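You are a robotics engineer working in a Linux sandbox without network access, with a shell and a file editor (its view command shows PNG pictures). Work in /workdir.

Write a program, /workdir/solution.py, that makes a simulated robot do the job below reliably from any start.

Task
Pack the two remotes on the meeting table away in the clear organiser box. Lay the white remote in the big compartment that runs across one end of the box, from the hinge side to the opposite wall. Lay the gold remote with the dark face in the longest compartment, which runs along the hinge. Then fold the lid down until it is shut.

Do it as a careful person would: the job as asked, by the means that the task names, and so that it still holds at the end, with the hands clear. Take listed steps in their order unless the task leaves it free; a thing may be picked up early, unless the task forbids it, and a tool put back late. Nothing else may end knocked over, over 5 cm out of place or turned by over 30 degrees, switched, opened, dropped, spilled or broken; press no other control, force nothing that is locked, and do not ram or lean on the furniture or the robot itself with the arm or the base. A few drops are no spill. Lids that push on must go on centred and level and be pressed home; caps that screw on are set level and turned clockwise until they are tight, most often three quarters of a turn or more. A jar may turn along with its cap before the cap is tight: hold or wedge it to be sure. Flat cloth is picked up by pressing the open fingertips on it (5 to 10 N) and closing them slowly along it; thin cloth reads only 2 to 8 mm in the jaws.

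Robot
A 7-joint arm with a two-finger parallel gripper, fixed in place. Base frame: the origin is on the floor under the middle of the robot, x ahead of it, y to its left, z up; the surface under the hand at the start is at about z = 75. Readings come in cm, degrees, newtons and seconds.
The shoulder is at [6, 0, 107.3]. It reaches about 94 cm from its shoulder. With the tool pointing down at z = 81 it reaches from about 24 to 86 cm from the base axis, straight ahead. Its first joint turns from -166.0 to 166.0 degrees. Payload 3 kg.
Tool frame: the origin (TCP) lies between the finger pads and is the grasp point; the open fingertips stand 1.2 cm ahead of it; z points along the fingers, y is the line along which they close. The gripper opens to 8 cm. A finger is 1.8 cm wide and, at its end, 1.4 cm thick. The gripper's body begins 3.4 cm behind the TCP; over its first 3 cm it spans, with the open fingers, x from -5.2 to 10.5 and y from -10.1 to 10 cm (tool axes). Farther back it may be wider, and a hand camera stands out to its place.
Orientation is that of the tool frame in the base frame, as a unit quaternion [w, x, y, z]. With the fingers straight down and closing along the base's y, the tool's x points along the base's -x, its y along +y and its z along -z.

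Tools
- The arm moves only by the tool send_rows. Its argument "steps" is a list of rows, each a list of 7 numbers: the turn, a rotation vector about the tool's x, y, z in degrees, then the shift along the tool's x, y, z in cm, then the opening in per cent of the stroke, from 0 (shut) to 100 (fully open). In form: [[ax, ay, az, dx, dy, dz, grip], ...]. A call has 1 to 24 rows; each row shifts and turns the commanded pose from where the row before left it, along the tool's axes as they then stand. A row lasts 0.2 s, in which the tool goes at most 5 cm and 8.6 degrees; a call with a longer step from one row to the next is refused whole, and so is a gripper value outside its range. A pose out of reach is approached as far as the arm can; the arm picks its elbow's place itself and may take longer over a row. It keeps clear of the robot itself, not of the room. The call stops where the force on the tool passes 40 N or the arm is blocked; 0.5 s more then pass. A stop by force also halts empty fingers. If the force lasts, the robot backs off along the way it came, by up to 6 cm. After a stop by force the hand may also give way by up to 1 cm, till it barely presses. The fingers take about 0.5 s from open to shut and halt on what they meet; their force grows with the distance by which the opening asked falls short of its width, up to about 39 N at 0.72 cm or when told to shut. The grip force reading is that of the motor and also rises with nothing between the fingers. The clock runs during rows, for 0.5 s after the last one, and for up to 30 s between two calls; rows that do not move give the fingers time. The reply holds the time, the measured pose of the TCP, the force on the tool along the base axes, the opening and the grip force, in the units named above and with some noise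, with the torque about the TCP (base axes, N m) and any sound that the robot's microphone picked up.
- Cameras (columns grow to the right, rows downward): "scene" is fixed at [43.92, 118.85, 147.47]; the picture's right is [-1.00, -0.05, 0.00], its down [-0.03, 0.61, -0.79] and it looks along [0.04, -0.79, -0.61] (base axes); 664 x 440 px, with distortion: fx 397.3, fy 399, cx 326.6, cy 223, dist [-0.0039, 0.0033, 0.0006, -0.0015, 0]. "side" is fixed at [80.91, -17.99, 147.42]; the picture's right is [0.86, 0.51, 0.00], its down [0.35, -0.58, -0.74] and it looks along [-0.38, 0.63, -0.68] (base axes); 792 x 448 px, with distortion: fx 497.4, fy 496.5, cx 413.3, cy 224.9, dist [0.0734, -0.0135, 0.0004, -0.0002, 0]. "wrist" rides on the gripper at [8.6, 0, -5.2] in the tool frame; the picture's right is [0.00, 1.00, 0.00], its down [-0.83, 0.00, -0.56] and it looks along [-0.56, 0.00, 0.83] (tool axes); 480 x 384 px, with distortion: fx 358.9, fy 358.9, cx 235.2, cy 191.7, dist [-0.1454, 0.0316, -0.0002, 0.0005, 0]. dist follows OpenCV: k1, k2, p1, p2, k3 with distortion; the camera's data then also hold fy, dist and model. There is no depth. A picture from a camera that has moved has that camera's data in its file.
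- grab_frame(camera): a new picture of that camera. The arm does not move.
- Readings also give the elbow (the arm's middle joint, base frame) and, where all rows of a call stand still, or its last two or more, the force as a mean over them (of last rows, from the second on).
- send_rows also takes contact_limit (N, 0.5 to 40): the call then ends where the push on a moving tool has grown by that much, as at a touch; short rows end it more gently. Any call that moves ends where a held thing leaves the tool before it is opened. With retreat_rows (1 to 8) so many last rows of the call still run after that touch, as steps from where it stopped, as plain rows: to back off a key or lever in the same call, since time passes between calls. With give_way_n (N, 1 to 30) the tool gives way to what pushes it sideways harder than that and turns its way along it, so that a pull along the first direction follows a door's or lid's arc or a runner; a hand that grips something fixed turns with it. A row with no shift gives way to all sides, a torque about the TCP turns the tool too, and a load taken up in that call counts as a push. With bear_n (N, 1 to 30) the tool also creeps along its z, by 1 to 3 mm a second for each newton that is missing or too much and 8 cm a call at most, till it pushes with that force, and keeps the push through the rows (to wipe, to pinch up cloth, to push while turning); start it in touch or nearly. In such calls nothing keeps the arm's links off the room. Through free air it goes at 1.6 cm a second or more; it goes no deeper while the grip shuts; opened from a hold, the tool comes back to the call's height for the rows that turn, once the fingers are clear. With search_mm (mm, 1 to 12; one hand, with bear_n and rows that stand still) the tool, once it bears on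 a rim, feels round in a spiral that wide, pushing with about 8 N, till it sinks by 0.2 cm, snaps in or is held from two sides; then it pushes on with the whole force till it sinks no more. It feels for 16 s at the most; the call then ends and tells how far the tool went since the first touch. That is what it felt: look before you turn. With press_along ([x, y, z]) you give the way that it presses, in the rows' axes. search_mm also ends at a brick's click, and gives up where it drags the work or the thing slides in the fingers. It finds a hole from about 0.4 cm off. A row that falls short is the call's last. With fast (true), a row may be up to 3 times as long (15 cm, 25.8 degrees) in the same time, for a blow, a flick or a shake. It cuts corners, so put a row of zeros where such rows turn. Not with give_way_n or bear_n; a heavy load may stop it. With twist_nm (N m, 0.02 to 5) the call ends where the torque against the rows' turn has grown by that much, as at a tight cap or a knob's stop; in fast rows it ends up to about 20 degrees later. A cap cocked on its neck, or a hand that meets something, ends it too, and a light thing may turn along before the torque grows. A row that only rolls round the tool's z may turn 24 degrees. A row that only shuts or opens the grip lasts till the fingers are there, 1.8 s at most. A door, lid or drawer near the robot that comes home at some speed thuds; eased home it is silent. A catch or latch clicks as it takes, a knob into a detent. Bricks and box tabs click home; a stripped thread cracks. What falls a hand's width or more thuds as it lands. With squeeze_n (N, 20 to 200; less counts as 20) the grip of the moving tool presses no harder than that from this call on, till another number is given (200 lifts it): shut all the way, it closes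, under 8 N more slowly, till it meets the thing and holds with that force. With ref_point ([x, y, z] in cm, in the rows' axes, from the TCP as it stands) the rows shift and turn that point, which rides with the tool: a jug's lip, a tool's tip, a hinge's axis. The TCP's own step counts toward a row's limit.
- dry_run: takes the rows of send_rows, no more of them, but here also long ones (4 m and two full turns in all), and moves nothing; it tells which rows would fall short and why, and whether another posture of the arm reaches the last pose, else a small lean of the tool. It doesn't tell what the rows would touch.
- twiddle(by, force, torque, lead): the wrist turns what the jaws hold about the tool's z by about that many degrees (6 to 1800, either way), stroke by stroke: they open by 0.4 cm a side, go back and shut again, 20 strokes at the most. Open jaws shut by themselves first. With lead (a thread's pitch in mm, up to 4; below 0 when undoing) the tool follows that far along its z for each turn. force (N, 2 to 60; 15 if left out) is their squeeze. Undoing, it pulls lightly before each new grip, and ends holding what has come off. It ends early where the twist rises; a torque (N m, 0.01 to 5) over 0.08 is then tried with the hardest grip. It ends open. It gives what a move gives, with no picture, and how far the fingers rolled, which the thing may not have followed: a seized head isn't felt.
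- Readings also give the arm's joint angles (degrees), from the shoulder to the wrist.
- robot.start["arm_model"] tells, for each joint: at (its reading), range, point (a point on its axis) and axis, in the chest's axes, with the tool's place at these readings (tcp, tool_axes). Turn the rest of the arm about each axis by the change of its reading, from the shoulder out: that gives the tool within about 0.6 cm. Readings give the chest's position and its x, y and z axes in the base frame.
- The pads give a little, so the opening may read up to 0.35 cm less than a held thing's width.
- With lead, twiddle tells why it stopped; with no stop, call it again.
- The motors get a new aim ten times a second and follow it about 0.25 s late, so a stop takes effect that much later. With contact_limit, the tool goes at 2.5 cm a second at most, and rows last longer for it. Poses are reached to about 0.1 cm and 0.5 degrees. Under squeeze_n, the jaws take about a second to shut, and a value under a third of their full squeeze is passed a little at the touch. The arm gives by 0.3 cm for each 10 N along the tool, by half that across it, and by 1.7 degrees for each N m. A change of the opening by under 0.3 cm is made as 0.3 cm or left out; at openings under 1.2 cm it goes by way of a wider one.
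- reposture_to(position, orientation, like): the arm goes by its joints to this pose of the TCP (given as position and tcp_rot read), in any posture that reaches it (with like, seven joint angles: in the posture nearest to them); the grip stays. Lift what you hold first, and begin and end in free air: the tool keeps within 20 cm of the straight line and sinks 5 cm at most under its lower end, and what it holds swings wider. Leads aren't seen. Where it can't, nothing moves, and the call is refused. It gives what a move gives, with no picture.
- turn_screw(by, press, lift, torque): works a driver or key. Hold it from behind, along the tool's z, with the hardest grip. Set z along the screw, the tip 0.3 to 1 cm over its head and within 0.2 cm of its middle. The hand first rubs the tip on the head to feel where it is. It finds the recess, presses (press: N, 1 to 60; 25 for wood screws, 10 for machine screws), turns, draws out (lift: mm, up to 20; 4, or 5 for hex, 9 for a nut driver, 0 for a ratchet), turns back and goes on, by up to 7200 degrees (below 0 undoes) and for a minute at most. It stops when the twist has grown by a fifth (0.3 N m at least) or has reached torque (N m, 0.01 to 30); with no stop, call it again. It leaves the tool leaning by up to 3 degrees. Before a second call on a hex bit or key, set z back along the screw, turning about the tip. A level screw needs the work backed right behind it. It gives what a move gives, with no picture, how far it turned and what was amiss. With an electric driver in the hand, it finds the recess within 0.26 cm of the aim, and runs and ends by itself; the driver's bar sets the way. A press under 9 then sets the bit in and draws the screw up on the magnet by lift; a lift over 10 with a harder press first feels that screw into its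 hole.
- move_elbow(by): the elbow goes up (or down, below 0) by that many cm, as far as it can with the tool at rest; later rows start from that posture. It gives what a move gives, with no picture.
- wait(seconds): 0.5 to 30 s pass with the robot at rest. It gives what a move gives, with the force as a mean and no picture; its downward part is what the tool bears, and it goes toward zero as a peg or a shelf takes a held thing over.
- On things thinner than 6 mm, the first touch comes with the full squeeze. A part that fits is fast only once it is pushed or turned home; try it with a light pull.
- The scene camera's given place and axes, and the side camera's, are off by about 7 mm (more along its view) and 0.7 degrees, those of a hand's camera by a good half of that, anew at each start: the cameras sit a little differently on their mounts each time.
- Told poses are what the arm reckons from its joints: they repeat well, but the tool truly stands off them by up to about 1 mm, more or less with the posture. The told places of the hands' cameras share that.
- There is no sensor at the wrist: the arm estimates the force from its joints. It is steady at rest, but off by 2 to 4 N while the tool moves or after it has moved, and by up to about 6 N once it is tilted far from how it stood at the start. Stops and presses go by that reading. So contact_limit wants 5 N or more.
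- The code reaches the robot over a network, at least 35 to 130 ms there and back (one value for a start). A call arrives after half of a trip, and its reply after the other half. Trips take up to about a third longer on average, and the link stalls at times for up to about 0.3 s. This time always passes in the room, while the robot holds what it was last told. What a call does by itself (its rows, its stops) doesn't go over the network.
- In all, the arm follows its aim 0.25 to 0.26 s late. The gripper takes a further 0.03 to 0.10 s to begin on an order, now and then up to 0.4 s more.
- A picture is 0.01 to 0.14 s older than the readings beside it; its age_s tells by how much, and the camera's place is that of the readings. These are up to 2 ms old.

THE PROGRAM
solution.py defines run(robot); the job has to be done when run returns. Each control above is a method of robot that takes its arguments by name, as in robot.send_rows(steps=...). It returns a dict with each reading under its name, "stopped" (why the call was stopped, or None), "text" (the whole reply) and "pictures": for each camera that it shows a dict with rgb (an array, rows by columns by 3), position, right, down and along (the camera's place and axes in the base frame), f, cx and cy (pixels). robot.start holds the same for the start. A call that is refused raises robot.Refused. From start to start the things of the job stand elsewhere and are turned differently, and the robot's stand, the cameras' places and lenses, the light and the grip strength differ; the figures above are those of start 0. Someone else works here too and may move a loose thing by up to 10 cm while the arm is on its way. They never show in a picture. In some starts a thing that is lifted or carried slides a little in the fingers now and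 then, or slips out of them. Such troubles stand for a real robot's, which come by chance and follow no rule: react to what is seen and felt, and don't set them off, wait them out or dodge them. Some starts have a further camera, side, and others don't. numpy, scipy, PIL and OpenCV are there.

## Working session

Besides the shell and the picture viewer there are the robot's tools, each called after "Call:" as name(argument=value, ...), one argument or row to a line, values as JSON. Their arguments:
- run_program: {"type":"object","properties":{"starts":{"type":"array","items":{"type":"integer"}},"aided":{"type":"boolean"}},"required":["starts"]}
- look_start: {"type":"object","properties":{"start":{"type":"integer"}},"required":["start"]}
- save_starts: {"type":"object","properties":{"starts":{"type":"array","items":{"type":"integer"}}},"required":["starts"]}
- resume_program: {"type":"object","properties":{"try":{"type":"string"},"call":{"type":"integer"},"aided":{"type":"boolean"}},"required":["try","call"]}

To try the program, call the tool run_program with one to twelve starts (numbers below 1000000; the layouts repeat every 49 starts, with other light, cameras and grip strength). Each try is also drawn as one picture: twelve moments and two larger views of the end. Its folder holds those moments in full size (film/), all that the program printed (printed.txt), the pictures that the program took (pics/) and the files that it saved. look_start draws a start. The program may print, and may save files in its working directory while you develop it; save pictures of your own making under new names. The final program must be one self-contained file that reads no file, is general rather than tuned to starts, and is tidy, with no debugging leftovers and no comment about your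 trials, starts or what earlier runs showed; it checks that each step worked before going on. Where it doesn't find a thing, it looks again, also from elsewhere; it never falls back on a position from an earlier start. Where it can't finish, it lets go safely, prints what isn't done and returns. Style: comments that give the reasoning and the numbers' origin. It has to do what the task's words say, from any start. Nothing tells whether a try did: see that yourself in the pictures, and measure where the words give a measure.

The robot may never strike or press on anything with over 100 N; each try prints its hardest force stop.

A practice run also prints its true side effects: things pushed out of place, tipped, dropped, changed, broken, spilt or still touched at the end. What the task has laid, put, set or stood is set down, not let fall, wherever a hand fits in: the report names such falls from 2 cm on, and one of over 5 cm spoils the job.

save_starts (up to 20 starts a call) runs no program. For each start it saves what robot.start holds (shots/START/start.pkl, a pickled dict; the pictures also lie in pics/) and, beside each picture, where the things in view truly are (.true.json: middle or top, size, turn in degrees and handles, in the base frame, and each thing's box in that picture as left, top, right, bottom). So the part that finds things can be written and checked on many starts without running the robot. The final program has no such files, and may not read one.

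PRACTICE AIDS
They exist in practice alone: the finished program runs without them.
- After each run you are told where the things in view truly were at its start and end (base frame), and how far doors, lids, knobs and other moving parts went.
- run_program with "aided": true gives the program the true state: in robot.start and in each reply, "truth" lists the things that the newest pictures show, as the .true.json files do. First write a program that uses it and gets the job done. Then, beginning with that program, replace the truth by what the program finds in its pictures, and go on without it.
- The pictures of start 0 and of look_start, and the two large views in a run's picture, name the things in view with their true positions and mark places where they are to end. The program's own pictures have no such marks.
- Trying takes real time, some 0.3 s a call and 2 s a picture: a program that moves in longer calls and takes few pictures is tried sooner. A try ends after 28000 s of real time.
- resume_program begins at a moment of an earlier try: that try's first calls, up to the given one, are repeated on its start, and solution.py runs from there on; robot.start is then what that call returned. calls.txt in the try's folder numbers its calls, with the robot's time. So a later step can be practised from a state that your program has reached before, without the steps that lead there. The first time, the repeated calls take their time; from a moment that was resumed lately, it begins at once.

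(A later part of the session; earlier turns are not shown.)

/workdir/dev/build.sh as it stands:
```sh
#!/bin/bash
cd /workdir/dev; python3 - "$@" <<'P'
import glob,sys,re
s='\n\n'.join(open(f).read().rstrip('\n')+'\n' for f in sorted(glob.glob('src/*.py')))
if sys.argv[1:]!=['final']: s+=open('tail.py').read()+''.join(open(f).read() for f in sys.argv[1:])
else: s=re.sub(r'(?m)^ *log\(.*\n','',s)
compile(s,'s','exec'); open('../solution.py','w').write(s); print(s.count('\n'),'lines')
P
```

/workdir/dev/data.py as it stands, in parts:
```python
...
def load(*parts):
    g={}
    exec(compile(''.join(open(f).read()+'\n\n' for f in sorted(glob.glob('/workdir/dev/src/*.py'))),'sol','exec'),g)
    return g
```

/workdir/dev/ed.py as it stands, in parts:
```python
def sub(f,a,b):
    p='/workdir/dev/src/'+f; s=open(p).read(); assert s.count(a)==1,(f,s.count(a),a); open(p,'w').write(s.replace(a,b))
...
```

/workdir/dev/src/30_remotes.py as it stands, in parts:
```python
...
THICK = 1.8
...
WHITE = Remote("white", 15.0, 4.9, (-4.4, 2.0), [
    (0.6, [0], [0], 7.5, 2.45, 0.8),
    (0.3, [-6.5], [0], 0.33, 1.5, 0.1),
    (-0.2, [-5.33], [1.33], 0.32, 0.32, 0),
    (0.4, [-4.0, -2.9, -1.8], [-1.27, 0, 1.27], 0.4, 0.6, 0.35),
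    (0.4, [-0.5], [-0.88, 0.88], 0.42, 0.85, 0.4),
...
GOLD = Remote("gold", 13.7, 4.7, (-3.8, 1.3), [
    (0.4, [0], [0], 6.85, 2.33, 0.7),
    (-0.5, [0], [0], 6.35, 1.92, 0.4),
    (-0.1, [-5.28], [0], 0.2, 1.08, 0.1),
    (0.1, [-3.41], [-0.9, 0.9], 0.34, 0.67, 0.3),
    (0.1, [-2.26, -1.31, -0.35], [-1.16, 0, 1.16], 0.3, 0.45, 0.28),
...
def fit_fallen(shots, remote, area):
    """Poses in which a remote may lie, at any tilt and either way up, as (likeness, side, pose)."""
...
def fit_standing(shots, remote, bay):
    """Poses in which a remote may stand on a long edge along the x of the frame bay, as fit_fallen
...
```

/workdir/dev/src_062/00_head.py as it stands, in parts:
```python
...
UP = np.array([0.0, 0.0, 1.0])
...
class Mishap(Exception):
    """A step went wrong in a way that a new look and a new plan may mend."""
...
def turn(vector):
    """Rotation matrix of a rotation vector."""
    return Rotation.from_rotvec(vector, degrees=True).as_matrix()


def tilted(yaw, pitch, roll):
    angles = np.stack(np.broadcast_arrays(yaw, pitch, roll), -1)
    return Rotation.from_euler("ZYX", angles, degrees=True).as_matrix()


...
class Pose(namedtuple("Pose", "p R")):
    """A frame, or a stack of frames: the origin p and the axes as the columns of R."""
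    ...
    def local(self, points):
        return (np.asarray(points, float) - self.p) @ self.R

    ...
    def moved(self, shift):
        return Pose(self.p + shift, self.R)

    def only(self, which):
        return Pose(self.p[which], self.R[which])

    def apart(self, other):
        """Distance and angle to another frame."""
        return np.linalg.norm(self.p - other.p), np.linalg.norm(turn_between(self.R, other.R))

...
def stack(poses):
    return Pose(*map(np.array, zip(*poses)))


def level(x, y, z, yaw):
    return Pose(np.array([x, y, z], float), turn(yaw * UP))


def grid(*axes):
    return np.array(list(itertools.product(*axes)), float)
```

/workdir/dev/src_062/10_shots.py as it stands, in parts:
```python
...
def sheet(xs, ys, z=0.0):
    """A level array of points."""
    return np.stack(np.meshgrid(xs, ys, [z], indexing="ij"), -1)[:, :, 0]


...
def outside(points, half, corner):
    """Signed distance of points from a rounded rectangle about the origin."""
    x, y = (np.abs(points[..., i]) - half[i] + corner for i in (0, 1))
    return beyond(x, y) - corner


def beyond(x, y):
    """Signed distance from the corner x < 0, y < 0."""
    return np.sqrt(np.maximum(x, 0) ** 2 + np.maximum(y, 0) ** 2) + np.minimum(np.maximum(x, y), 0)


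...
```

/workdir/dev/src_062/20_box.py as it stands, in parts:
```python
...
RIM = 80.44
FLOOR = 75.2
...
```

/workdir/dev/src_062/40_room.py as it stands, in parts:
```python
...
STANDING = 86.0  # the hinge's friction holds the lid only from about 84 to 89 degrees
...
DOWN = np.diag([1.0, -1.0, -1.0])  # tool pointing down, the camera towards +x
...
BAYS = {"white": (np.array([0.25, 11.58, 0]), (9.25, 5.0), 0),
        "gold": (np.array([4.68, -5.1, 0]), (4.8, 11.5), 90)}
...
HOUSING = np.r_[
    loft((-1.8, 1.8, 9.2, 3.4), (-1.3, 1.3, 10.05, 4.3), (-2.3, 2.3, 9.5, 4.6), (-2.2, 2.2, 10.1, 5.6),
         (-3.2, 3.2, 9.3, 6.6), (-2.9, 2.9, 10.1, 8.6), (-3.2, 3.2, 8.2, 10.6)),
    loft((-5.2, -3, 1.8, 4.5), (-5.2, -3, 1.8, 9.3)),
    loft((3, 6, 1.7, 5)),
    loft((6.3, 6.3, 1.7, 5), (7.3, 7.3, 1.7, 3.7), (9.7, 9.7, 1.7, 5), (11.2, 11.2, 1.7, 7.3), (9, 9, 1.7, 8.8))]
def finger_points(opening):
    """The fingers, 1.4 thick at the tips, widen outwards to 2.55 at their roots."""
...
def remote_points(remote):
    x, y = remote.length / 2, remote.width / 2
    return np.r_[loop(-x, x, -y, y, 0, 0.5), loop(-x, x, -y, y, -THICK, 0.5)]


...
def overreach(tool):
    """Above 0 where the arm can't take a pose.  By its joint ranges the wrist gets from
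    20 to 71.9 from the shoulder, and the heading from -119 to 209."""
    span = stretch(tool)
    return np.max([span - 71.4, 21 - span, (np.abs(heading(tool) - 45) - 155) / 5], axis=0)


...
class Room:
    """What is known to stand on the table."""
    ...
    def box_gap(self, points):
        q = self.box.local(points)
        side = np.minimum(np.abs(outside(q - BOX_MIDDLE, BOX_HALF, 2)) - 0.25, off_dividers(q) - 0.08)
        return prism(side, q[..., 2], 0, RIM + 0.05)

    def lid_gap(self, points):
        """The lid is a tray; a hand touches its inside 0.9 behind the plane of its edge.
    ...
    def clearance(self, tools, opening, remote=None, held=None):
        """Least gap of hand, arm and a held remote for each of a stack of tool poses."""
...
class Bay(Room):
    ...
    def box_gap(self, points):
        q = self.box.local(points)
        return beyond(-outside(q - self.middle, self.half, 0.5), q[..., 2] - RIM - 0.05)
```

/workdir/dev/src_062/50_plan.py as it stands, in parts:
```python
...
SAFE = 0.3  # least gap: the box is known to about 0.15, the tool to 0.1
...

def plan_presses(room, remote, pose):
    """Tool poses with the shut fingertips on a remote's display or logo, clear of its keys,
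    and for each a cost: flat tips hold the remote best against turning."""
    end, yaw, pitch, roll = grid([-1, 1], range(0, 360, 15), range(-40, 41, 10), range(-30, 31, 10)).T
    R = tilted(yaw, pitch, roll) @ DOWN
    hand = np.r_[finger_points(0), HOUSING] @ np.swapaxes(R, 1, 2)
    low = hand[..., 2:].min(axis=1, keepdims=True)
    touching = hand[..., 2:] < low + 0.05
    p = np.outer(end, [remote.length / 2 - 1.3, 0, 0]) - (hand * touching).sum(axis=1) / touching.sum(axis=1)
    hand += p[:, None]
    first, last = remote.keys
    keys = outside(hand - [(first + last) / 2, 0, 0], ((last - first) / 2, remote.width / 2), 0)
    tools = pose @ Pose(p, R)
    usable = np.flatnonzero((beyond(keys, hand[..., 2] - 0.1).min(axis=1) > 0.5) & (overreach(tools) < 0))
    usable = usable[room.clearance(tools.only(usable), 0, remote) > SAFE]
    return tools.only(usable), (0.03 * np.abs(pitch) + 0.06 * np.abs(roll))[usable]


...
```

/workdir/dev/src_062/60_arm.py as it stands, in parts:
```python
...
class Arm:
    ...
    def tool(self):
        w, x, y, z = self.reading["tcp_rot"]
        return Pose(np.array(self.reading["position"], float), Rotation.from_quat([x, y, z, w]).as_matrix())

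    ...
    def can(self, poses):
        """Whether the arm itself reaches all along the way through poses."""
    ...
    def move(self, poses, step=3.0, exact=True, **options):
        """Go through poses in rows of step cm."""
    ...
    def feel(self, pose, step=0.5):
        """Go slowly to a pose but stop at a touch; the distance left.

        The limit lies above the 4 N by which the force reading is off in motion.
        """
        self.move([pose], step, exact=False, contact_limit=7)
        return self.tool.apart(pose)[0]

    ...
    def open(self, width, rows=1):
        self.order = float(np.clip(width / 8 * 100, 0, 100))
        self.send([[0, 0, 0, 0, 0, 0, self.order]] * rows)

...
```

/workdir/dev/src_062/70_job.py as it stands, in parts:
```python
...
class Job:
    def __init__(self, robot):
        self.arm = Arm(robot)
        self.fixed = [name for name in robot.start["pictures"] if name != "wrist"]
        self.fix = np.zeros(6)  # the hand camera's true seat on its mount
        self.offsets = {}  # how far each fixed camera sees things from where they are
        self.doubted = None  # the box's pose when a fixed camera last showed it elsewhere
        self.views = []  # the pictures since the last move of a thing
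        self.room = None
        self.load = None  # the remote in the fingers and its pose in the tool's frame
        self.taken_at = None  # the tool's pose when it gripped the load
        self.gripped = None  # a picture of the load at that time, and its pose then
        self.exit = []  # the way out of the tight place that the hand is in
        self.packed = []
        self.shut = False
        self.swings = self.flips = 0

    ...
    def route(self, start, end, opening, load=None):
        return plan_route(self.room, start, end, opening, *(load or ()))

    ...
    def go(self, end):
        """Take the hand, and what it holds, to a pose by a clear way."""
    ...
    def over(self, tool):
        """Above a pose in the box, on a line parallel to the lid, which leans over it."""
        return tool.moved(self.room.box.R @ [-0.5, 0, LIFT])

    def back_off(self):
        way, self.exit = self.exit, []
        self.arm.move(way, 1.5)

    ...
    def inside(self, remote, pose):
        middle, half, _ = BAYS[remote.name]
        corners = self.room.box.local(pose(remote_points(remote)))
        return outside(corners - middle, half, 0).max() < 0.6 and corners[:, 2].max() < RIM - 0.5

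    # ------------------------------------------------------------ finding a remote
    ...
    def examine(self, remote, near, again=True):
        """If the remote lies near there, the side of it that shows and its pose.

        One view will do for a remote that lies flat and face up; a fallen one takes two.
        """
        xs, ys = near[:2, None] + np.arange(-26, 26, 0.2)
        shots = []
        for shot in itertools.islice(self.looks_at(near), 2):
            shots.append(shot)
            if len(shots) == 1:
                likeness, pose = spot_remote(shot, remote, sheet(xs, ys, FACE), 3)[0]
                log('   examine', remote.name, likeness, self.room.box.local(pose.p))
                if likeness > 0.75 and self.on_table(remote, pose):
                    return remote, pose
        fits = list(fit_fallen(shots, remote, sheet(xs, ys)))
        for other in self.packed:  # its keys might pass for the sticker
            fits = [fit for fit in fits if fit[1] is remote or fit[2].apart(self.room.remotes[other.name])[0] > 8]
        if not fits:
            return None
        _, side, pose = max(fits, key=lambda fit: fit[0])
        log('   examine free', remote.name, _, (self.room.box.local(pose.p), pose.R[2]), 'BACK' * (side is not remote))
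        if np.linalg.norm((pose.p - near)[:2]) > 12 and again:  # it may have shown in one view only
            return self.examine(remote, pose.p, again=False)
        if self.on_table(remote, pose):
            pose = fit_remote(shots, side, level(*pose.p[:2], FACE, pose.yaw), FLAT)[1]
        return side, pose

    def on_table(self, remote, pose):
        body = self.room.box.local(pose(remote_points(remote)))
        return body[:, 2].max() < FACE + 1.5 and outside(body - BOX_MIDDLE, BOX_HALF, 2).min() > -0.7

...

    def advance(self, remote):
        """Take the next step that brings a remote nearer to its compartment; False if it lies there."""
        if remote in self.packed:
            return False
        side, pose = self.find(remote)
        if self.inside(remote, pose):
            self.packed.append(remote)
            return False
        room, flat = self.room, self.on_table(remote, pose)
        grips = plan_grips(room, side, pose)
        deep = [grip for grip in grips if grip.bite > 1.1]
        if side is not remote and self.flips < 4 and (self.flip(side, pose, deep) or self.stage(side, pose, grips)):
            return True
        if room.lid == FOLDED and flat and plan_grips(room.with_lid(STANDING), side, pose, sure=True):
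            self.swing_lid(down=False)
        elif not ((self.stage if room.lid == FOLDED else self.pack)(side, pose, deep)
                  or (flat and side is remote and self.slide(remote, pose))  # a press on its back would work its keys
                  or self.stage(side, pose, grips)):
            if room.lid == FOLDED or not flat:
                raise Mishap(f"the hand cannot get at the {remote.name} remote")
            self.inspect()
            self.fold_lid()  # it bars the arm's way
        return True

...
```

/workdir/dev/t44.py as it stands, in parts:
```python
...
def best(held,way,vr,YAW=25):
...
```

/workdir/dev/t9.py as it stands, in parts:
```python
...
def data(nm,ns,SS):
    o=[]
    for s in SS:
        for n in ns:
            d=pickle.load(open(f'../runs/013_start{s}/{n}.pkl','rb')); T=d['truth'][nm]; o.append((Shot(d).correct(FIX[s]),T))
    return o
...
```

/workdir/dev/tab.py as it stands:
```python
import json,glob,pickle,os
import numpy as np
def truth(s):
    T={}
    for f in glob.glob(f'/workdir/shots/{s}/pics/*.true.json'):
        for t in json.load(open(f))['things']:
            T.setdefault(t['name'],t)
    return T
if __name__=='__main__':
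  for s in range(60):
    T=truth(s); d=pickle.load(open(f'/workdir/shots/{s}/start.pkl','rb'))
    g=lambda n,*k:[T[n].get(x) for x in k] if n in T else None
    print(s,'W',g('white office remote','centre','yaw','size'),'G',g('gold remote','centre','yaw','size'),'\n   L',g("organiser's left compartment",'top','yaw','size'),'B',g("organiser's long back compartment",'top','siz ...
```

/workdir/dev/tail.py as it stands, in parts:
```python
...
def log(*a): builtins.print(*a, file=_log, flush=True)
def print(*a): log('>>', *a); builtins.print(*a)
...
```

View /workdir/runs/061_start222/film.png

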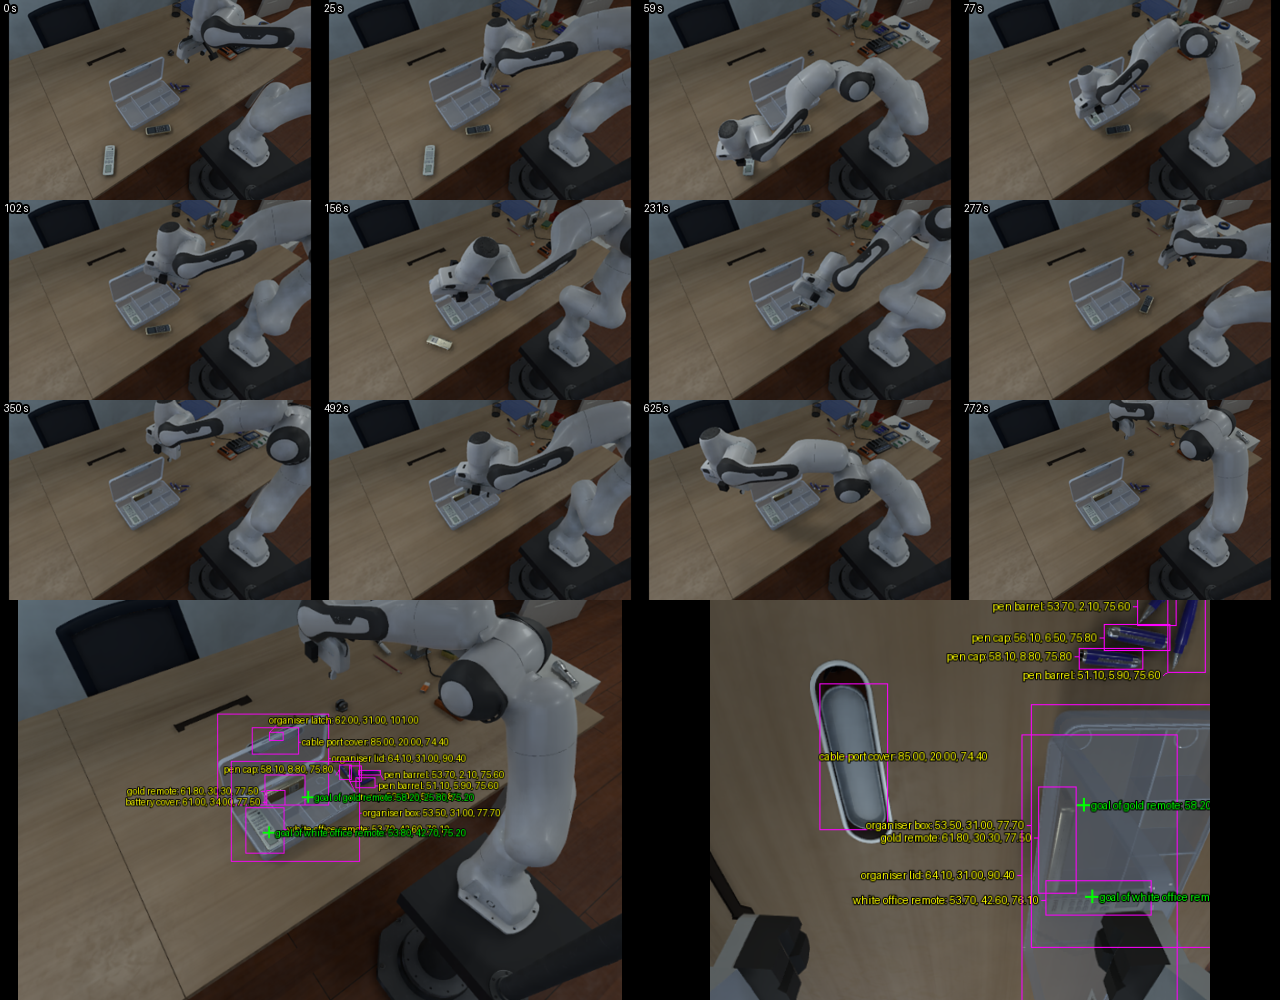

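View /workdir/runs/062_start232/film.png

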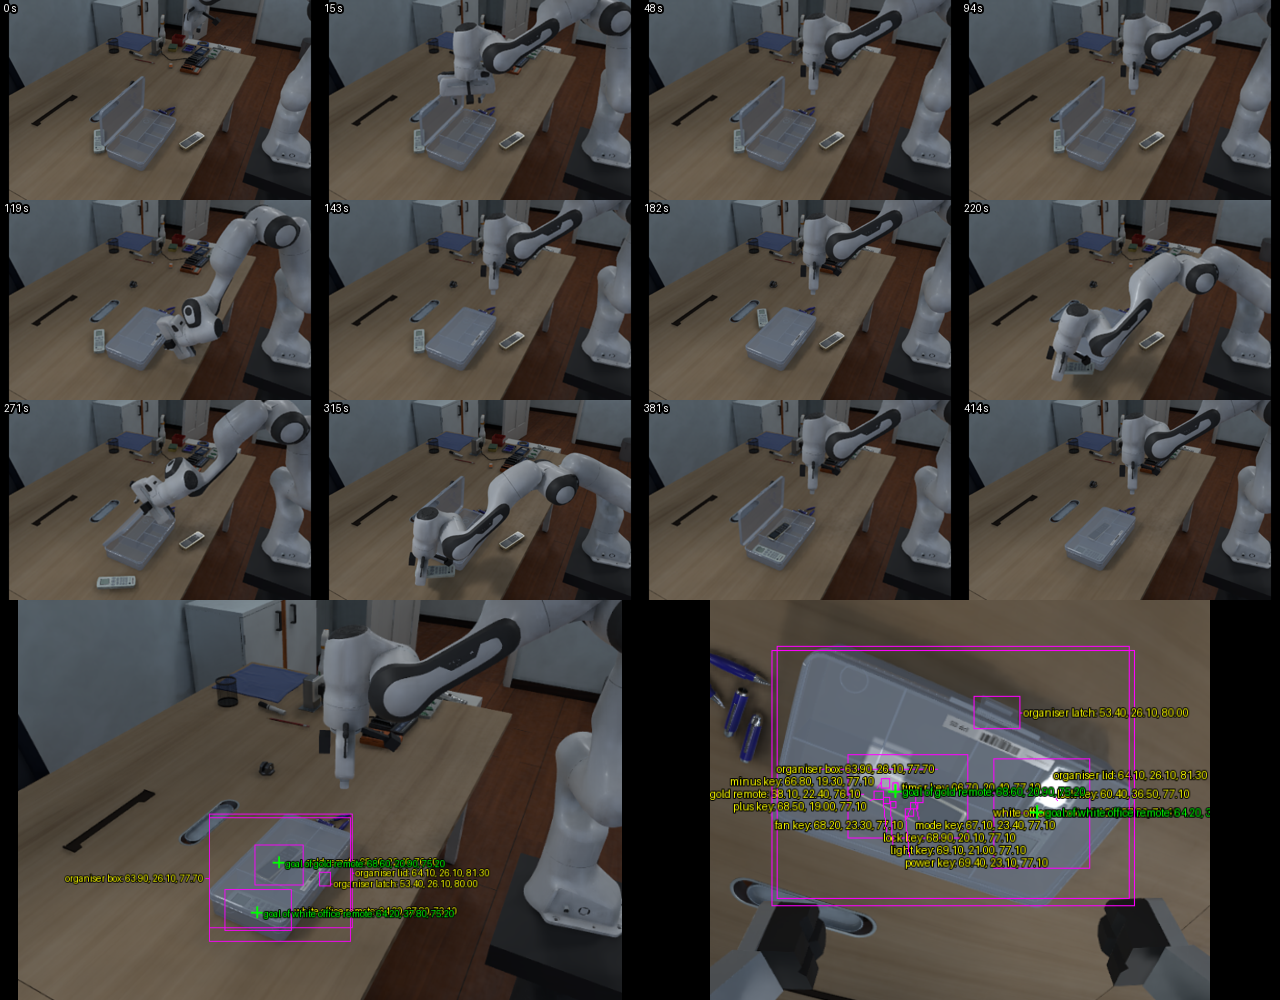

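```bash
cd /workdir/dev; export OMP_NUM_THREADS=1 OPENBLAS_NUM_THREADS=1; ls ../runs/061_start222/pics | grep wrist.png | tr '\n' ' '; python3 - <<'P'
import cv2,numpy as np,glob,json
R='../runs/061_start222/pics/'
fs=[f for f in sorted(glob.glob(R+'*_wrist.png')) if int(f.split('/')[-1][:3])>=140][:8]
ims=[]
for f in fs:
    im=cv2.imread(f); d=json.load(open(f[:-4]+'.json')); print(f,d['position'],d['along'])
    im=np.clip(im*1.5,0,255).astype(np.uint8)
    cv2.putText(im,f.split('/')[-1][:3],(5,20),0,0.7,(0,255,255),2); ims.append(im)
cv2.imwrite('m1.png',np.vstack([np.hstack(ims[:4]),np.hstack(ims[4:8])]))
P
cat tail.py | head -80
```

```text
000_wrist.png 006_wrist.png 008_wrist.png 012_wrist.png 017_wrist.png 023_wrist.png 031_wrist.png 036_wrist.png 040_wrist.png 044_wrist.png 056_wrist.png 062_wrist.png 066_wrist.png 074_wrist.png 078_wrist.png 082_wrist.png 093_wrist.png 099_wrist.png 102_wrist.png 110_wrist.png 114_wrist.png 133_wrist.png 138_wrist.png 145_wrist.png 149_wrist.png 153_wrist.png 166_wrist.png 171_wrist.png 174_wrist.png 178_wrist.png 181_wrist.png 185_wrist.png 188_wrist.png 194_wrist.png 197_wrist.png 201_wrist.png 204_wrist.png 208_wrist.png 211_wrist.png 216_wrist.png 219_wrist.png 223_wrist.png 226_wrist.png 230_wrist.png 233_wrist.png 237_wrist.png 240_wrist.png 245_wrist.png 248_wrist.png 252_wrist.png 255_wrist.png 258_wrist.png 262_wrist.png 265_wrist.png 268_wrist.png ../runs/061_start222/pics/145_wrist.png [38.14, 16.18, 90.82] [0.2947, -0.4763, -0.8284]
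../runs/061_start222/pics/149_wrist.png [39.66, 13.39, 81.51] [0.2978, -0.4804, -0.825]
../runs/061_start222/pics/153_wrist.png [39.69, 13.24, 88.08] [0.2948, -0.4784, -0.8272]
../runs/061_start222/pics/166_wrist.png [35.41, 19.66, 112.17] [0.4675, 0.3055, -0.8295]
../runs/061_start222/pics/171_wrist.png [41.45, 18.65, 112.23] [0.4974, 0.2621, -0.827]
../runs/061_start222/pics/174_wrist.png [59.68, 10.34, 112.06] [-0.122, 0.5481, -0.8275]
../runs/061_start222/pics/178_wrist.png [19.09, 48.93, 112.16] [0.1481, 0.5379, -0.8299]
../runs/061_start222/pics/181_wrist.png [38.04, 56.69, 112.11] [-0.4848, 0.285, -0.8268]


# ---- development wrapper
import pickle, time, traceback, builtins
_run = run
np.set_printoptions(precision=2, suppress=True, linewidth=220)
_log = open('log.txt', 'w')
def log(*a): builtins.print(*a, file=_log, flush=True)
def print(*a): log('>>', *a); builtins.print(*a)
NAMES = ('white office remote', 'gold remote')
class Spy:
    def __init__(s, robot):
        s.r = robot; s.start = robot.start; s.Refused = robot.Refused; s.n = 0; s.last = robot.start; s.T = {}; s.note(robot.start); s.prev = ''
    def note(s, o):
        tr = o.get('truth')
        if tr:
            for t in (tr['things'] if isinstance(tr, dict) and 'things' in tr else tr): s.T[t['name']] = t
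    def box(s):
        T = s.T; L = np.array(T["organiser's left compartment"]['top']); K = np.array(T["organiser's long back compartment"]['top'])
        a = T["organiser's left compartment"]['yaw'] + 90; u = np.array([np.cos(np.radians(a)), np.sin(np.radians(a))]); v = np.array([-u[1], u[0]])
        c = (L[:2] - .25 * u - 11.7 * v + K[:2] - 4.75 * u + 5.2 * v + np.array(T['organiser lid']['pivot'][:2]) - 10.35 * u) / 3
        return level(c[0], c[1], 0, a)
    def __getattr__(s, name):
        def call(**kw):
            try: o = getattr(s.r, name)(**kw)
            except s.Refused as e:
                log('REFUSED', name, e); raise
            s.n += 1; s.note(o)
            who = '<'.join(f.name for f in traceback.extract_stack()[-2:1:-1] if f.name not in ('send', 'run', '<module>', '_run', 'g', 'shot', 'move'))[:50]
            if name == 'grab_frame':
                d = dict(o['pictures'][kw['camera']]); d['reading'] = {k: v for k, v in s.last.items() if k not in ('pictures', 'truth')}; d['truth'] = dict(s.T); d['who'] = who
                pickle.dump(d, open(f"p{s.n:03d}_{kw['camera']}.pkl", 'wb'))
                log(f"#{s.n} pic {kw['camera']} {who}")
            elif name == 'dry_run':
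                if 'every row' not in o['text']: log(f"#{s.n} dry {o['text'][:260]}")
            else:
                s.last = o
                log(f"#{s.n} t{o.get('t')} {name if name != 'send_rows' else ''} {who} n{len(kw.get('steps', []))} p{o['position']} F{o['ft_force']} w{o['grip_width']} q{np.round(o['joint angles']).astype(int).tolist()} {(o['stopped'] or '')[:70]}", o.get('heard') or '', list(o.get('pictures') or []) if s.n < 6 else '')
                if s.T:
                    try:
                        B = s.box(); L = s.T.get('organiser lid', {})
                        line = f"     lid {L.get('now')} box {B.p[:2].round(1)} {B.yaw:.0f}" + ''.join(f" | {B.local(s.T[k]['centre']).round(1)} {wrap(s.T[k].get('yaw') + 90 - B.yaw):.0f} {s.T[k].get('tilt')}" for k in NAMES if k in s.T)
                    except KeyError as e: line = f'     no {e}'
                    if line != s.prev: log(line)
                    s.prev = line
            return o
        return call
def _wrap(name):
    f = getattr(Job, name)
    def g(self, *a, **k):
        t = time.time(); r = f(self, *a, **k)
        log(f'== {name} box {self.room.box.p[:2]} {self.room.box.yaw:.2f} fix {self.fix} {time.time() - t:.1f}s', r if name == 'refit_box' else '')
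        return r
    setattr(Job, name, g)
for _n in ('survey', 'refit_box'): _wrap(_n)
def run(robot):
    _run(Spy(robot))
```

View /workdir/dev/m1.png

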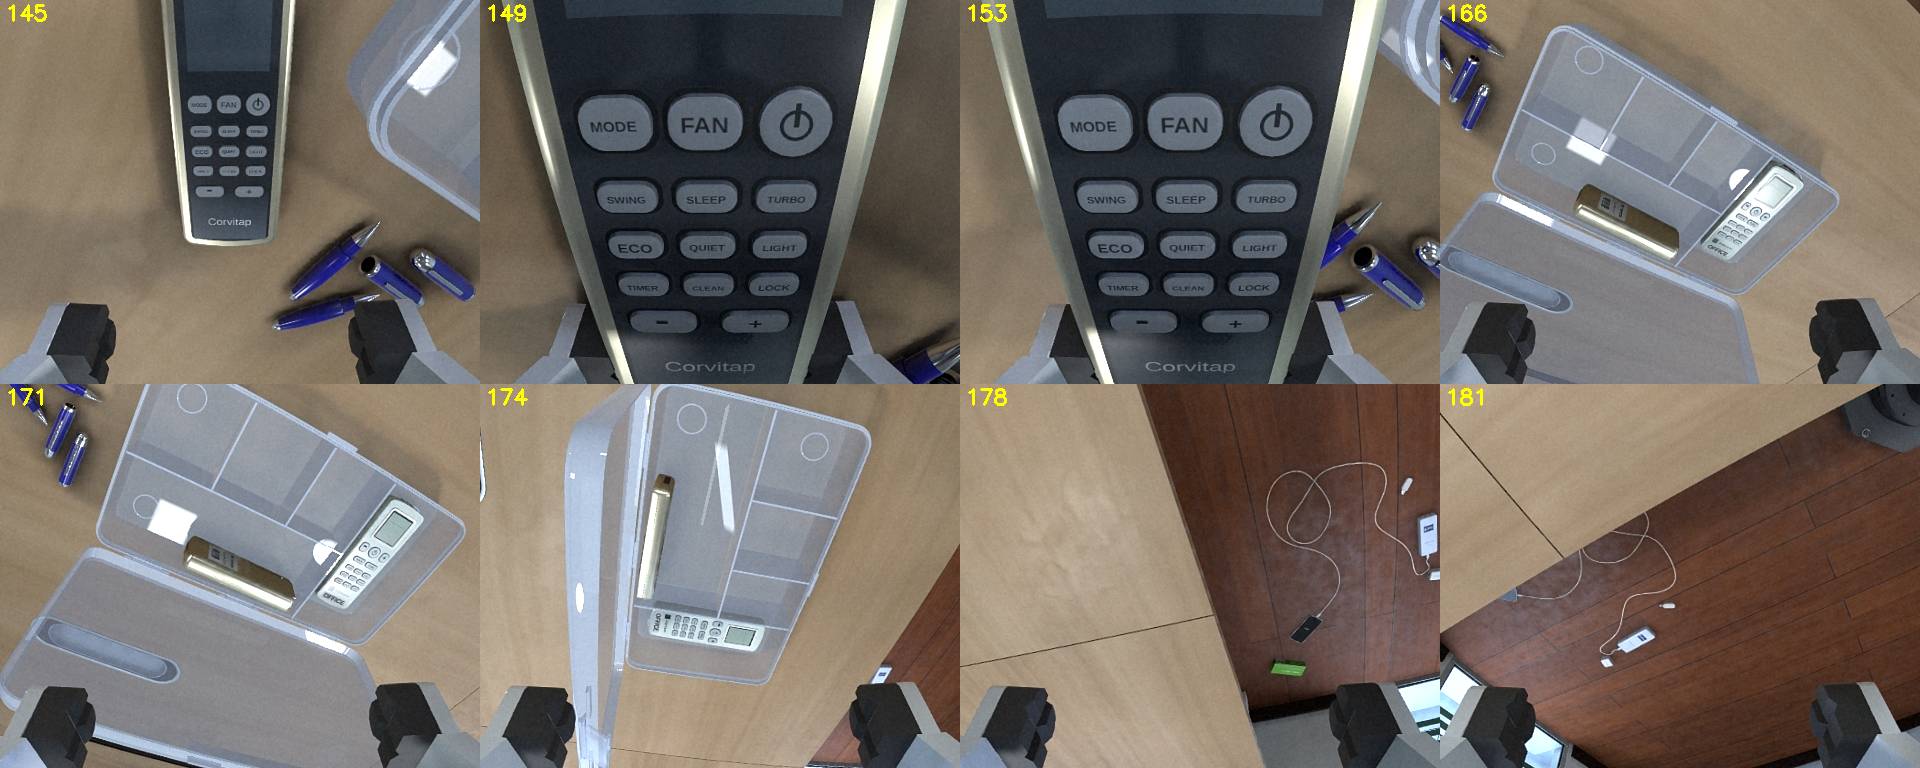

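```bash
cd /workdir/dev; export OMP_NUM_THREADS=1 OPENBLAS_NUM_THREADS=1; cat ed.py data.py | head -60; python3 - <<'P'
from ed import *
sub('50_plan.py','''def plan_presses(room, remote, pose):
    """Tool poses with the shut fingertips on a remote's display or logo, clear of its keys,
    and for each a cost: flat tips hold the remote best against turning."""
    end, yaw, pitch, roll = grid([-1, 1], range(0, 360, 15), range(-40, 41, 10), range(-30, 31, 10)).T
    R = tilted(yaw, pitch, roll) @ DOWN
    hand = np.r_[finger_points(0), HOUSING] @ np.swapaxes(R, 1, 2)
    low = hand[..., 2:].min(axis=1, keepdims=True)
    touching = hand[..., 2:] < low + 0.05
    p = np.outer(end, [remote.length / 2 - 1.3, 0, 0]) - (hand * touching).sum(axis=1) / touching.sum(axis=1)
    hand += p[:, None]
    first, last = remote.keys
    keys = outside(hand - [(first + last) / 2, 0, 0], ((last - first) / 2, remote.width / 2), 0)
    tools = pose @ Pose(p, R)
    usable = np.flatnonzero((beyond(keys, hand[..., 2] - 0.1).min(axis=1) > 0.5) & (overreach(tools) < 0))
    usable = usable[room.clearance(tools.only(usable), 0, remote) > SAFE]
    return tools.only(usable), (0.03 * np.abs(pitch) + 0.06 * np.abs(roll))[usable]
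''','''def touches(spots):
    """Tool poses that set the shut fingertips down on some spots, and for each a cost: flat tips hold best."""
    spot, yaw, pitch, roll = grid(range(len(spots)), range(0, 360, 15), range(-40, 41, 10), range(-30, 31, 10)).T
    R = tilted(yaw, pitch, roll) @ DOWN
    hand = np.r_[finger_points(0), HOUSING] @ np.swapaxes(R, 1, 2)
    touching = hand[..., 2:] < hand[..., 2:].min(axis=1, keepdims=True) + 0.05
    p = spots[spot.astype(int)] - (hand * touching).sum(axis=1) / touching.sum(axis=1)
    return Pose(p, R), 0.03 * np.abs(pitch) + 0.06 * np.abs(roll)


def plan_presses(room, remote, pose):
    """Touches on a remote's display or logo, clear of its keys, and their costs."""
    tools, cost = touches(np.outer([-1, 1], [remote.length / 2 - 1.3, 0, 0]))
    hand, tools = tools(np.r_[finger_points(0), HOUSING]), pose @ tools
    first, last = remote.keys
    keys = outside(hand - [(first + last) / 2, 0, 0], ((last - first) / 2, remote.width / 2), 0)
    usable = np.flatnonzero((beyond(keys, hand[..., 2] - 0.1).min(axis=1) > 0.5) & (overreach(tools) < 0))
    usable = usable[room.clearance(tools.only(usable), 0, remote) > SAFE]
    return tools.only(usable), cost[usable]


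def plan_topple(room, remote, pose):
    """Touches on the upper edge of a remote that stands in its compartment, each with the stroke
    that tips it towards the middle.  It falls by itself once that edge has gone 1.7 and sunk 0.2."""
    middle = pose([0, 0, -THICK / 2])
    inward = pose.R[:, 2] * np.sign((room.box(BAYS[remote.name][0]) - middle) @ pose.R[:, 2])
    tools, cost = touches(middle + remote.width / 2 * UP + np.outer([0.2, 0.5], inward))
    stroke = 2.5 * inward - 0.2 * UP
    gaps = np.min([room.clearance(tools.moved(part * stroke), 0, remote) for part in (0, 0.5, 1)], axis=0)
    for i in np.argsort(0.1 * cost - np.minimum(gaps, 0.7)):
        if gaps[i] > SAFE and overreach(tools.only(i)) < 0:
            yield tools.only(i), stroke
''')
P
cat > t64.py <<'P'
import data,numpy as np,time
g=data.load(); g['log']=print; globals().update(g)
np.set_printoptions(precision=2,suppress=True,linewidth=200)
for box in (level(53.48,31.0,0,0),level(63.9,26.1,0,0),level(50,40,0,25)):
  room=Room(box,STANDING)
  for remote,acr in ((GOLD,(-3.85,-3.6,-3.2,-2,0.1,2,3.2,3.6,3.85)),(WHITE,(-4.05,-3.7,-3.3,0.1,3.3,3.7,4.05))):
    bay=box@level(*BAYS[remote.name][0],BAYS[remote.name][2]); out=[]
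    for a in acr:
        pose=bay@Pose(np.array([0,a,FLOOR+remote.width/2]),turn([90,0,0]))@level(0,0,THICK/2,0)
        t=time.time(); L=list(plan_topple(room,remote,pose))
        out.append((a,len(L))+((round(float(room.clearance(stack([L[0][0]]),0,remote)[0]),2),(L[0][0].R[:,2]@box.R).round(2).tolist()) if L else ()))
    print(remote.name,out,round(time.time()-t,1))
P
python3 t64.py
```

```text
def sub(f,a,b):
    p='/workdir/dev/src/'+f; s=open(p).read(); assert s.count(a)==1,(f,s.count(a),a); open(p,'w').write(s.replace(a,b))
def between(f,a,b,new):
    p='/workdir/dev/src/'+f; s=open(p).read(); i=s.index(a); j=s.index(b,i) if b else len(s); open(p,'w').write(s[:i]+new+s[j:])
import pickle,glob,numpy as np,json
from tab import truth
def boxtruth(T):
    L=np.array(T["organiser's left compartment"]['top']); K=np.array(T["organiser's long back compartment"]['top'])
    a=T["organiser's left compartment"]['yaw']+90; u=np.array([np.cos(np.radians(a)),np.sin(np.radians(a))]); v=np.array([-u[1],u[0]])
    c=(L[:2]-.25*u-11.7*v+K[:2]-4.75*u+5.2*v+np.array(T['organiser lid']['pivot'][:2])-10.35*u)/3
    return c[0],c[1],a
def start(s): return pickle.load(open(f'/workdir/shots/{s}/start.pkl','rb'))
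def load(*parts):
    g={}
    exec(compile(''.join(open(f).read()+'\n\n' for f in sorted(glob.glob('/workdir/dev/src/*.py'))),'sol','exec'),g)
    return g
gold [(-3.85, 0), (-3.6, 1, 0.31, [0.5, -0.0, -0.87]), (-3.2, 12, 0.55, [0.5, -0.0, -0.87]), (-2, 36, 1.29, [0.5, -0.0, -0.87]), (0.1, 8, 1.46, [0.5, -0.0, -0.87]), (2, 92, 1.85, [0.33, 0.09, -0.94]), (3.2, 142, 1.18, [0.33, -0.09, -0.94]), (3.6, 136, 1.09, [0.33, 0.09, -0.94]), (3.85, 135, 0.7, [0.17, 0.04, -0.98])] 1.9
white [(-4.05, 261, 1.1, [0.04, 0.17, -0.98]), (-3.7, 358, 0.74, [0.12, 0.12, -0.98]), (-3.3, 518, 0.77, [0.0, 0.0, -1.0]), (0.1, 482, 0.94, [0.0, 0.0, -1.0]), (3.3, 538, 0.81, [0.0, 0.0, -1.0]), (3.7, 384, 1.28, [0.09, -0.15, -0.98]), (4.05, 288, 1.14, [0.04, -0.17, -0.98])] 1.9
gold [(-3.85, 0), (-3.6, 1, 0.31, [0.5, -0.0, -0.87]), (-3.2, 12, 0.55, [0.5, -0.0, -0.87]), (-2, 36, 1.29, [0.5, -0.0, -0.87]), (0.1, 8, 1.46, [0.5, -0.0, -0.87]), (2, 89, 2.31, [0.34, -0.0, -0.94]), (3.2, 136, 1.18, [0.33, -0.09, -0.94]), (3.6, 131, 1.09, [0.33, 0.09, -0.94]), (3.85, 131, 0.7, [0.17, 0.04, -0.98])] 2.3
white [(-4.05, 255, 1.1, [0.04, 0.17, -0.98]), (-3.7, 348, 0.74, [0.12, 0.12, -0.98]), (-3.3, 500, 0.77, [0.0, 0.0, -1.0]), (0.1, 472, 0.94, [0.0, 0.0, -1.0]), (3.3, 533, 0.81, [0.0, 0.0, -1.0]), (3.7, 380, 1.28, [0.09, -0.15, -0.98]), (4.05, 285, 1.14, [0.04, -0.17, -0.98])] 2.2
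gold [(-3.85, 0), (-3.6, 1, 0.33, [0.51, -0.13, -0.85]), (-3.2, 9, 0.47, [0.5, 0.04, -0.87]), (-2, 39, 0.91, [0.49, -0.09, -0.87]), (0.1, 6, 1.11, [0.52, 0.09, -0.85]), (2, 85, 2.41, [0.34, -0.06, -0.94]), (3.2, 133, 1.36, [0.32, 0.12, -0.94]), (3.6, 139, 0.89, [0.31, -0.14, -0.94]), (3.85, 144, 0.76, [0.32, 0.12, -0.94])] 2.7
white [(-4.05, 252, 0.82, [-0.06, 0.16, -0.98]), (-3.7, 354, 0.83, [0.11, 0.13, -0.98]), (-3.3, 492, 0.7, [0.0, 0.0, -1.0]), (0.1, 453, 2.26, [0.0, 0.0, -1.0]), (3.3, 537, 0.74, [0.0, 0.0, -1.0]), (3.7, 391, 0.7, [0.13, -0.11, -0.98]), (4.05, 298, 1.0, [-0.07, -0.16, -0.98])] 2.2
```

```bash
cd /workdir/dev; export OMP_NUM_THREADS=1 OPENBLAS_NUM_THREADS=1; cat > t65.py <<'P'
import data,numpy as np,time
g=data.load(); g['log']=print; globals().update(g)
np.set_printoptions(precision=2,suppress=True,linewidth=200)
box=level(53.48,31.0,0,0); room=Room(box,STANDING); remote=GOLD
for u in (8.6,8.3):
  for off in (0.2,0.5):
    tools,cost=touches(box([[u-off,-1,79.9]]))
    gaps=room.clearance(tools,0,remote)
    for i in np.argsort(-gaps)[:3]:
        t=tools.only(i); F=t(finger_points(0)); H=t(HOUSING)
        print(u,off,round(gaps[i],2),t.R[:,2],t.R[:,0],'finger box',room.box_gap(F).min().round(2),'finger lid',room.lid_gap(F).min().round(2),'housing lid',room.lid_gap(H).min().round(2),'box',room.box_gap(H).min().round(2),overreach(t).round(1))
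P
python3 t65.py
```

```text
8.6 0.2 -0.14 [ 0.5   0.   -0.87] [0.87 0.   0.5 ] finger box 0.09 finger lid 0.34 housing lid 0.06 box 2.95 -12.0
8.6 0.2 -0.18 [ 0.54 -0.21 -0.81] [-0.84 -0.22 -0.5 ] finger box 0.09 finger lid 0.33 housing lid 0.02 box 0.24 -14.6
8.6 0.2 -0.18 [ 0.54  0.21 -0.81] [-0.84  0.22 -0.5 ] finger box 0.09 finger lid 0.33 housing lid 0.02 box 0.16 -13.2
8.6 0.5 0.11 [ 0.54 -0.21 -0.81] [-0.84 -0.22 -0.5 ] finger box 0.24 finger lid 0.61 housing lid 0.31 box 0.24 -14.5
8.6 0.5 0.11 [ 0.54  0.21 -0.81] [-0.84  0.22 -0.5 ] finger box 0.24 finger lid 0.61 housing lid 0.31 box 0.16 -13.2
8.6 0.5 -0.01 [ 0.5  -0.   -0.87] [-0.87  0.   -0.5 ] finger box 0.2 finger lid 0.64 housing lid 0.19 box 0.4 -13.9
8.3 0.2 0.11 [ 0.54 -0.21 -0.81] [-0.84 -0.22 -0.5 ] finger box 0.24 finger lid 0.61 housing lid 0.31 box 0.24 -14.5
8.3 0.2 0.11 [ 0.54  0.21 -0.81] [-0.84  0.22 -0.5 ] finger box 0.24 finger lid 0.61 housing lid 0.31 box 0.16 -13.2
8.3 0.2 -0.01 [ 0.5  -0.   -0.87] [-0.87  0.   -0.5 ] finger box 0.2 finger lid 0.64 housing lid 0.19 box 0.4 -13.9
8.3 0.5 0.29 [ 0.5  -0.   -0.87] [-0.87  0.   -0.5 ] finger box 0.32 finger lid 0.94 housing lid 0.49 box 0.4 -13.9
8.3 0.5 0.22 [ 0.49  0.17 -0.85] [-0.87  0.   -0.5 ] finger box 0.32 finger lid 0.94 housing lid 0.42 box 0.34 -15.6
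8.3 0.5 0.22 [ 0.49 -0.17 -0.85] [-0.87  0.   -0.5 ] finger box 0.32 finger lid 0.94 housing lid 0.42 box 0.34 -12.7
```

```bash
cd /workdir/dev; export OMP_NUM_THREADS=1 OPENBLAS_NUM_THREADS=1; python3 - <<'P'
from ed import *
sub('50_plan.py','''        if gaps[i] > SAFE and overreach(tools.only(i)) < 0:
''','''        if gaps[i] > 0.1 and overreach(tools.only(i)) < 0:  # by the hinge wall there is no more room than that
''')
sub('70_job.py','''        middle, half, _ = BAYS[remote.name]
        corners = self.room.box.local(pose(remote_points(remote)))
        return outside(corners - middle, half, 0).max() < 0.6 and corners[:, 2].max() < RIM - 0.5
''','''        """Whether a remote is in its compartment, and low enough for the lid to shut over it."""
        middle, half, _ = BAYS[remote.name]
        corners = self.room.box.local(pose(remote_points(remote)))
        return outside(corners - middle, half, 0).max() < 0.9 and corners[:, 2].max() < RIM - 0.2
''')
sub('70_job.py','''        fits = list(fit_fallen(shots, remote, sheet(xs, ys)))
        for other in self.packed:  # its keys might pass for the sticker
            fits = [fit for fit in fits if fit[1] is remote or fit[2].apart(self.room.remotes[other.name])[0] > 8]
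        if not fits:
            return None
''','''        fits = list(filter(self.distinct, fit_fallen(shots, remote, sheet(xs, ys))))
        middle, _, direction = BAYS[remote.name]
        if not fits and np.linalg.norm((self.room.box.local(near) - middle)[:2]) < 13:
            fits = list(filter(self.distinct, fit_standing(shots, remote, self.room.box @ level(*middle, direction))))
        if not fits:
            return None
''')
sub('70_job.py','''    def on_table(self, remote, pose):''','''    def distinct(self, fit):
        """False for a remote's back where the other one lies packed, whose keys may pass for the sticker."""
        _, side, pose = fit
        return side in (WHITE, GOLD) or all(pose.apart(self.room.remotes[other.name])[0] > 8 for other in self.packed)

    def on_table(self, remote, pose):''')
sub('70_job.py','''    def advance(self, remote):''','''    def topple(self, remote, pose):
        """Tip over a remote that stands on a long edge in its compartment; False if there is no way."""
        arm = self.arm
        self.topples += 1
        for press, stroke in itertools.islice(plan_topple(self.room, remote, pose), 8 if self.topples <= 3 else 0):
            start = press.moved(-2 * press.R[:, 2])
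            way = self.route(arm.tool, start, 0)
            if way and arm.can(way + [press, press.moved(stroke)]):
                break
        else:
            print(f"The {remote.name} remote has come to stand on its edge and cannot be tipped over")
            return False
        log('   topple', self.room.box.local(press.p), press.R[:, 2], stroke)
        arm.open(0)
        self.go(start)
        self.exit = [start]
        arm.feel(press.moved(0.4 * UP))
        if not 0.1 < arm.feel(press.moved(-0.8 * UP), 0.3) < 1.1:
            raise Mishap(f"the fingertips did not come down on the {remote.name} remote")
        arm.move([arm.tool.moved(stroke)], 0.4)
        self.exit = [self.over(arm.tool)]
        self.back_off()
        return True

    def advance(self, remote):''')
sub('70_job.py','''        if self.inside(remote, pose):
            self.packed.append(remote)
''','''        if self.inside(remote, pose):
            if abs(pose.R[2, 1]) > 0.95 and self.topple(remote, pose):
                return True
            self.packed.append(remote)
''')
sub('70_job.py','self.swings = self.flips = 0','self.swings = self.flips = self.topples = 0')
P
./build.sh x51.py; cat lg.sh
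```

```text
1829 lines
#!/bin/bash
# compact log
grep -v -e ' pic ' -e '== refit' -e 'open<inspect' $1/log.txt | sed -E -e 's/<run//' -e 's/<advance//' -e 's/ F\[[^]]*\]//' -e 's/ +/ /g' -e 's/([0-9]\.[0-9]{2})[0-9]+/\1/g' | cut -c1-150
```

Call:
resume_program(
  try="061_start222",
  call=137,
  aided=true,
)

```text
start 222: the program ran to its end; ended at 840 s after 140 calls; force stops 0; side effects: none; picture: runs/063_start222/film.png
truly, at the start (base frame, cm): white office remote middle [36.6, 65.7, 75.9], turned 60.0 degrees; organiser's left compartment top [53.7, 42.7, 75.2], turned -90.0 degrees; gold remote middle [36.6, 35.5, 75.9], turned -24.0 degrees; organiser's long back compartment top [58.2, 25.8, 75.2], turned -90.0 degrees; organiser lid middle [64.1, 31.0, 90.4], turned to 86.0 degrees (shut 0.0, open 191.0); organiser latch middle [62.0, 31.0, 101.0], turned to 26.0 degrees (shut 0.0, open 80.0); pen barrel middle [51.1, 5.9, 75.6], turned 176.0 degrees; plus key middle [36.0, 32.1, 76.9], slid to -0.0 (shut 0.0, open 0.1); pen cap middle [56.1, 6.5, 75.8], turned 81.0 degrees; lock key middle [36.7, 33.0, 76.9], slid to -0.0 (shut 0.0, open 0.1); pen barrel middle [53.7, 2.1, 75.6], turned 146.0 degrees; pen cap middle [58.1, 8.8, 75.8], turned -96.0 degrees; clean key middle [35.7, 33.4, 76.9], slid to -0.0 (shut 0.0, open 0.1); light key middle [37.1, 33.8, 76.9], slid to -0.0 (shut 0.0, open 0.1); organiser box middle [53.4, 31.0, 77.7], turned -90.0 degrees; quiet key middle [36.1, 34.3, 76.9], slid to -0.0 (shut 0.0, open 0.1)
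truly, at the end (base frame, cm): white office remote middle [53.7, 42.6, 76.1], turned 89.0 degrees; organiser's left compartment top [53.8, 42.7, 75.2], turned -90.0 degrees; gold remote middle [58.8, 26.8, 76.1], turned 180.0 degrees; organiser's long back compartment top [58.2, 25.8, 75.2], turned -90.0 degrees; organiser lid middle [53.7, 31.0, 81.3], turned to -0.0 degrees (shut 0.0, open 191.0); organiser latch middle [43.0, 31.0, 80.0], turned to 26.0 degrees (shut 0.0, open 80.0); organiser box middle [53.5, 31.0, 77.7], turned -90.0 degrees; power key middle [57.6, 25.9, 77.1], slid to -0.0 (shut 0.0, open 0.1); fan key middle [58.8, 25.9, 77.1], slid to -0.0 (shut 0.0, open 0.1); plus key middle [57.9, 30.1, 77.1], slid to -0.0 (shut 0.0, open 0.1); mode key middle [59.9, 25.9, 77.1], slid to -0.0 (shut 0.0, open 0.1); minus key middle [59.7, 30.1, 77.1], slid to -0.0 (shut 0.0, open 0.1); minus key middle [52.5, 41.1, 77.1], slid to -0.0 (shut 0.0, open 0.1); power key middle [52.5, 42.7, 77.1], slid to -0.0 (shut 0.0, open 0.1); mode key middle [54.1, 41.7, 77.1], slid to -0.0 (shut 0.0, open 0.1); swing key middle [55.5, 41.3, 77.1], slid to -0.0 (shut 0.0, open 0.1)
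truly, parts that move: organiser lid turns from 0 (shut) to 191 (open) degrees: 86 at the start, -0 to 86.1 on the way, -0 at the end; organiser latch turns from 0 (shut) to 80 (open) degrees: 26 at the start, 26 to 26 on the way, 26 at the end; plus key slides from 0 (shut) to 1 (open) mm: -0 at the start, -0 to -0 on the way, -0 at the end; lock key slides from 0 (shut) to 1 (open) mm: -0 at the start, -0 to -0 on the way, -0 at the end; clean key slides from 0 (shut) to 1 (open) mm: -0 at the start, -0 to -0 on the way, -0 at the end; light key slides from 0 (shut) to 1 (open) mm: -0 at the start, -0 to -0 on the way, -0 at the end; quiet key slides from 0 (shut) to 1 (open) mm: -0 at the start, -0 to -0 on the way, -0 at the end; turbo key slides from 0 (shut) to 1 (open) mm: -0 at the start, -0 to -0 on the way, -0 at the end
```

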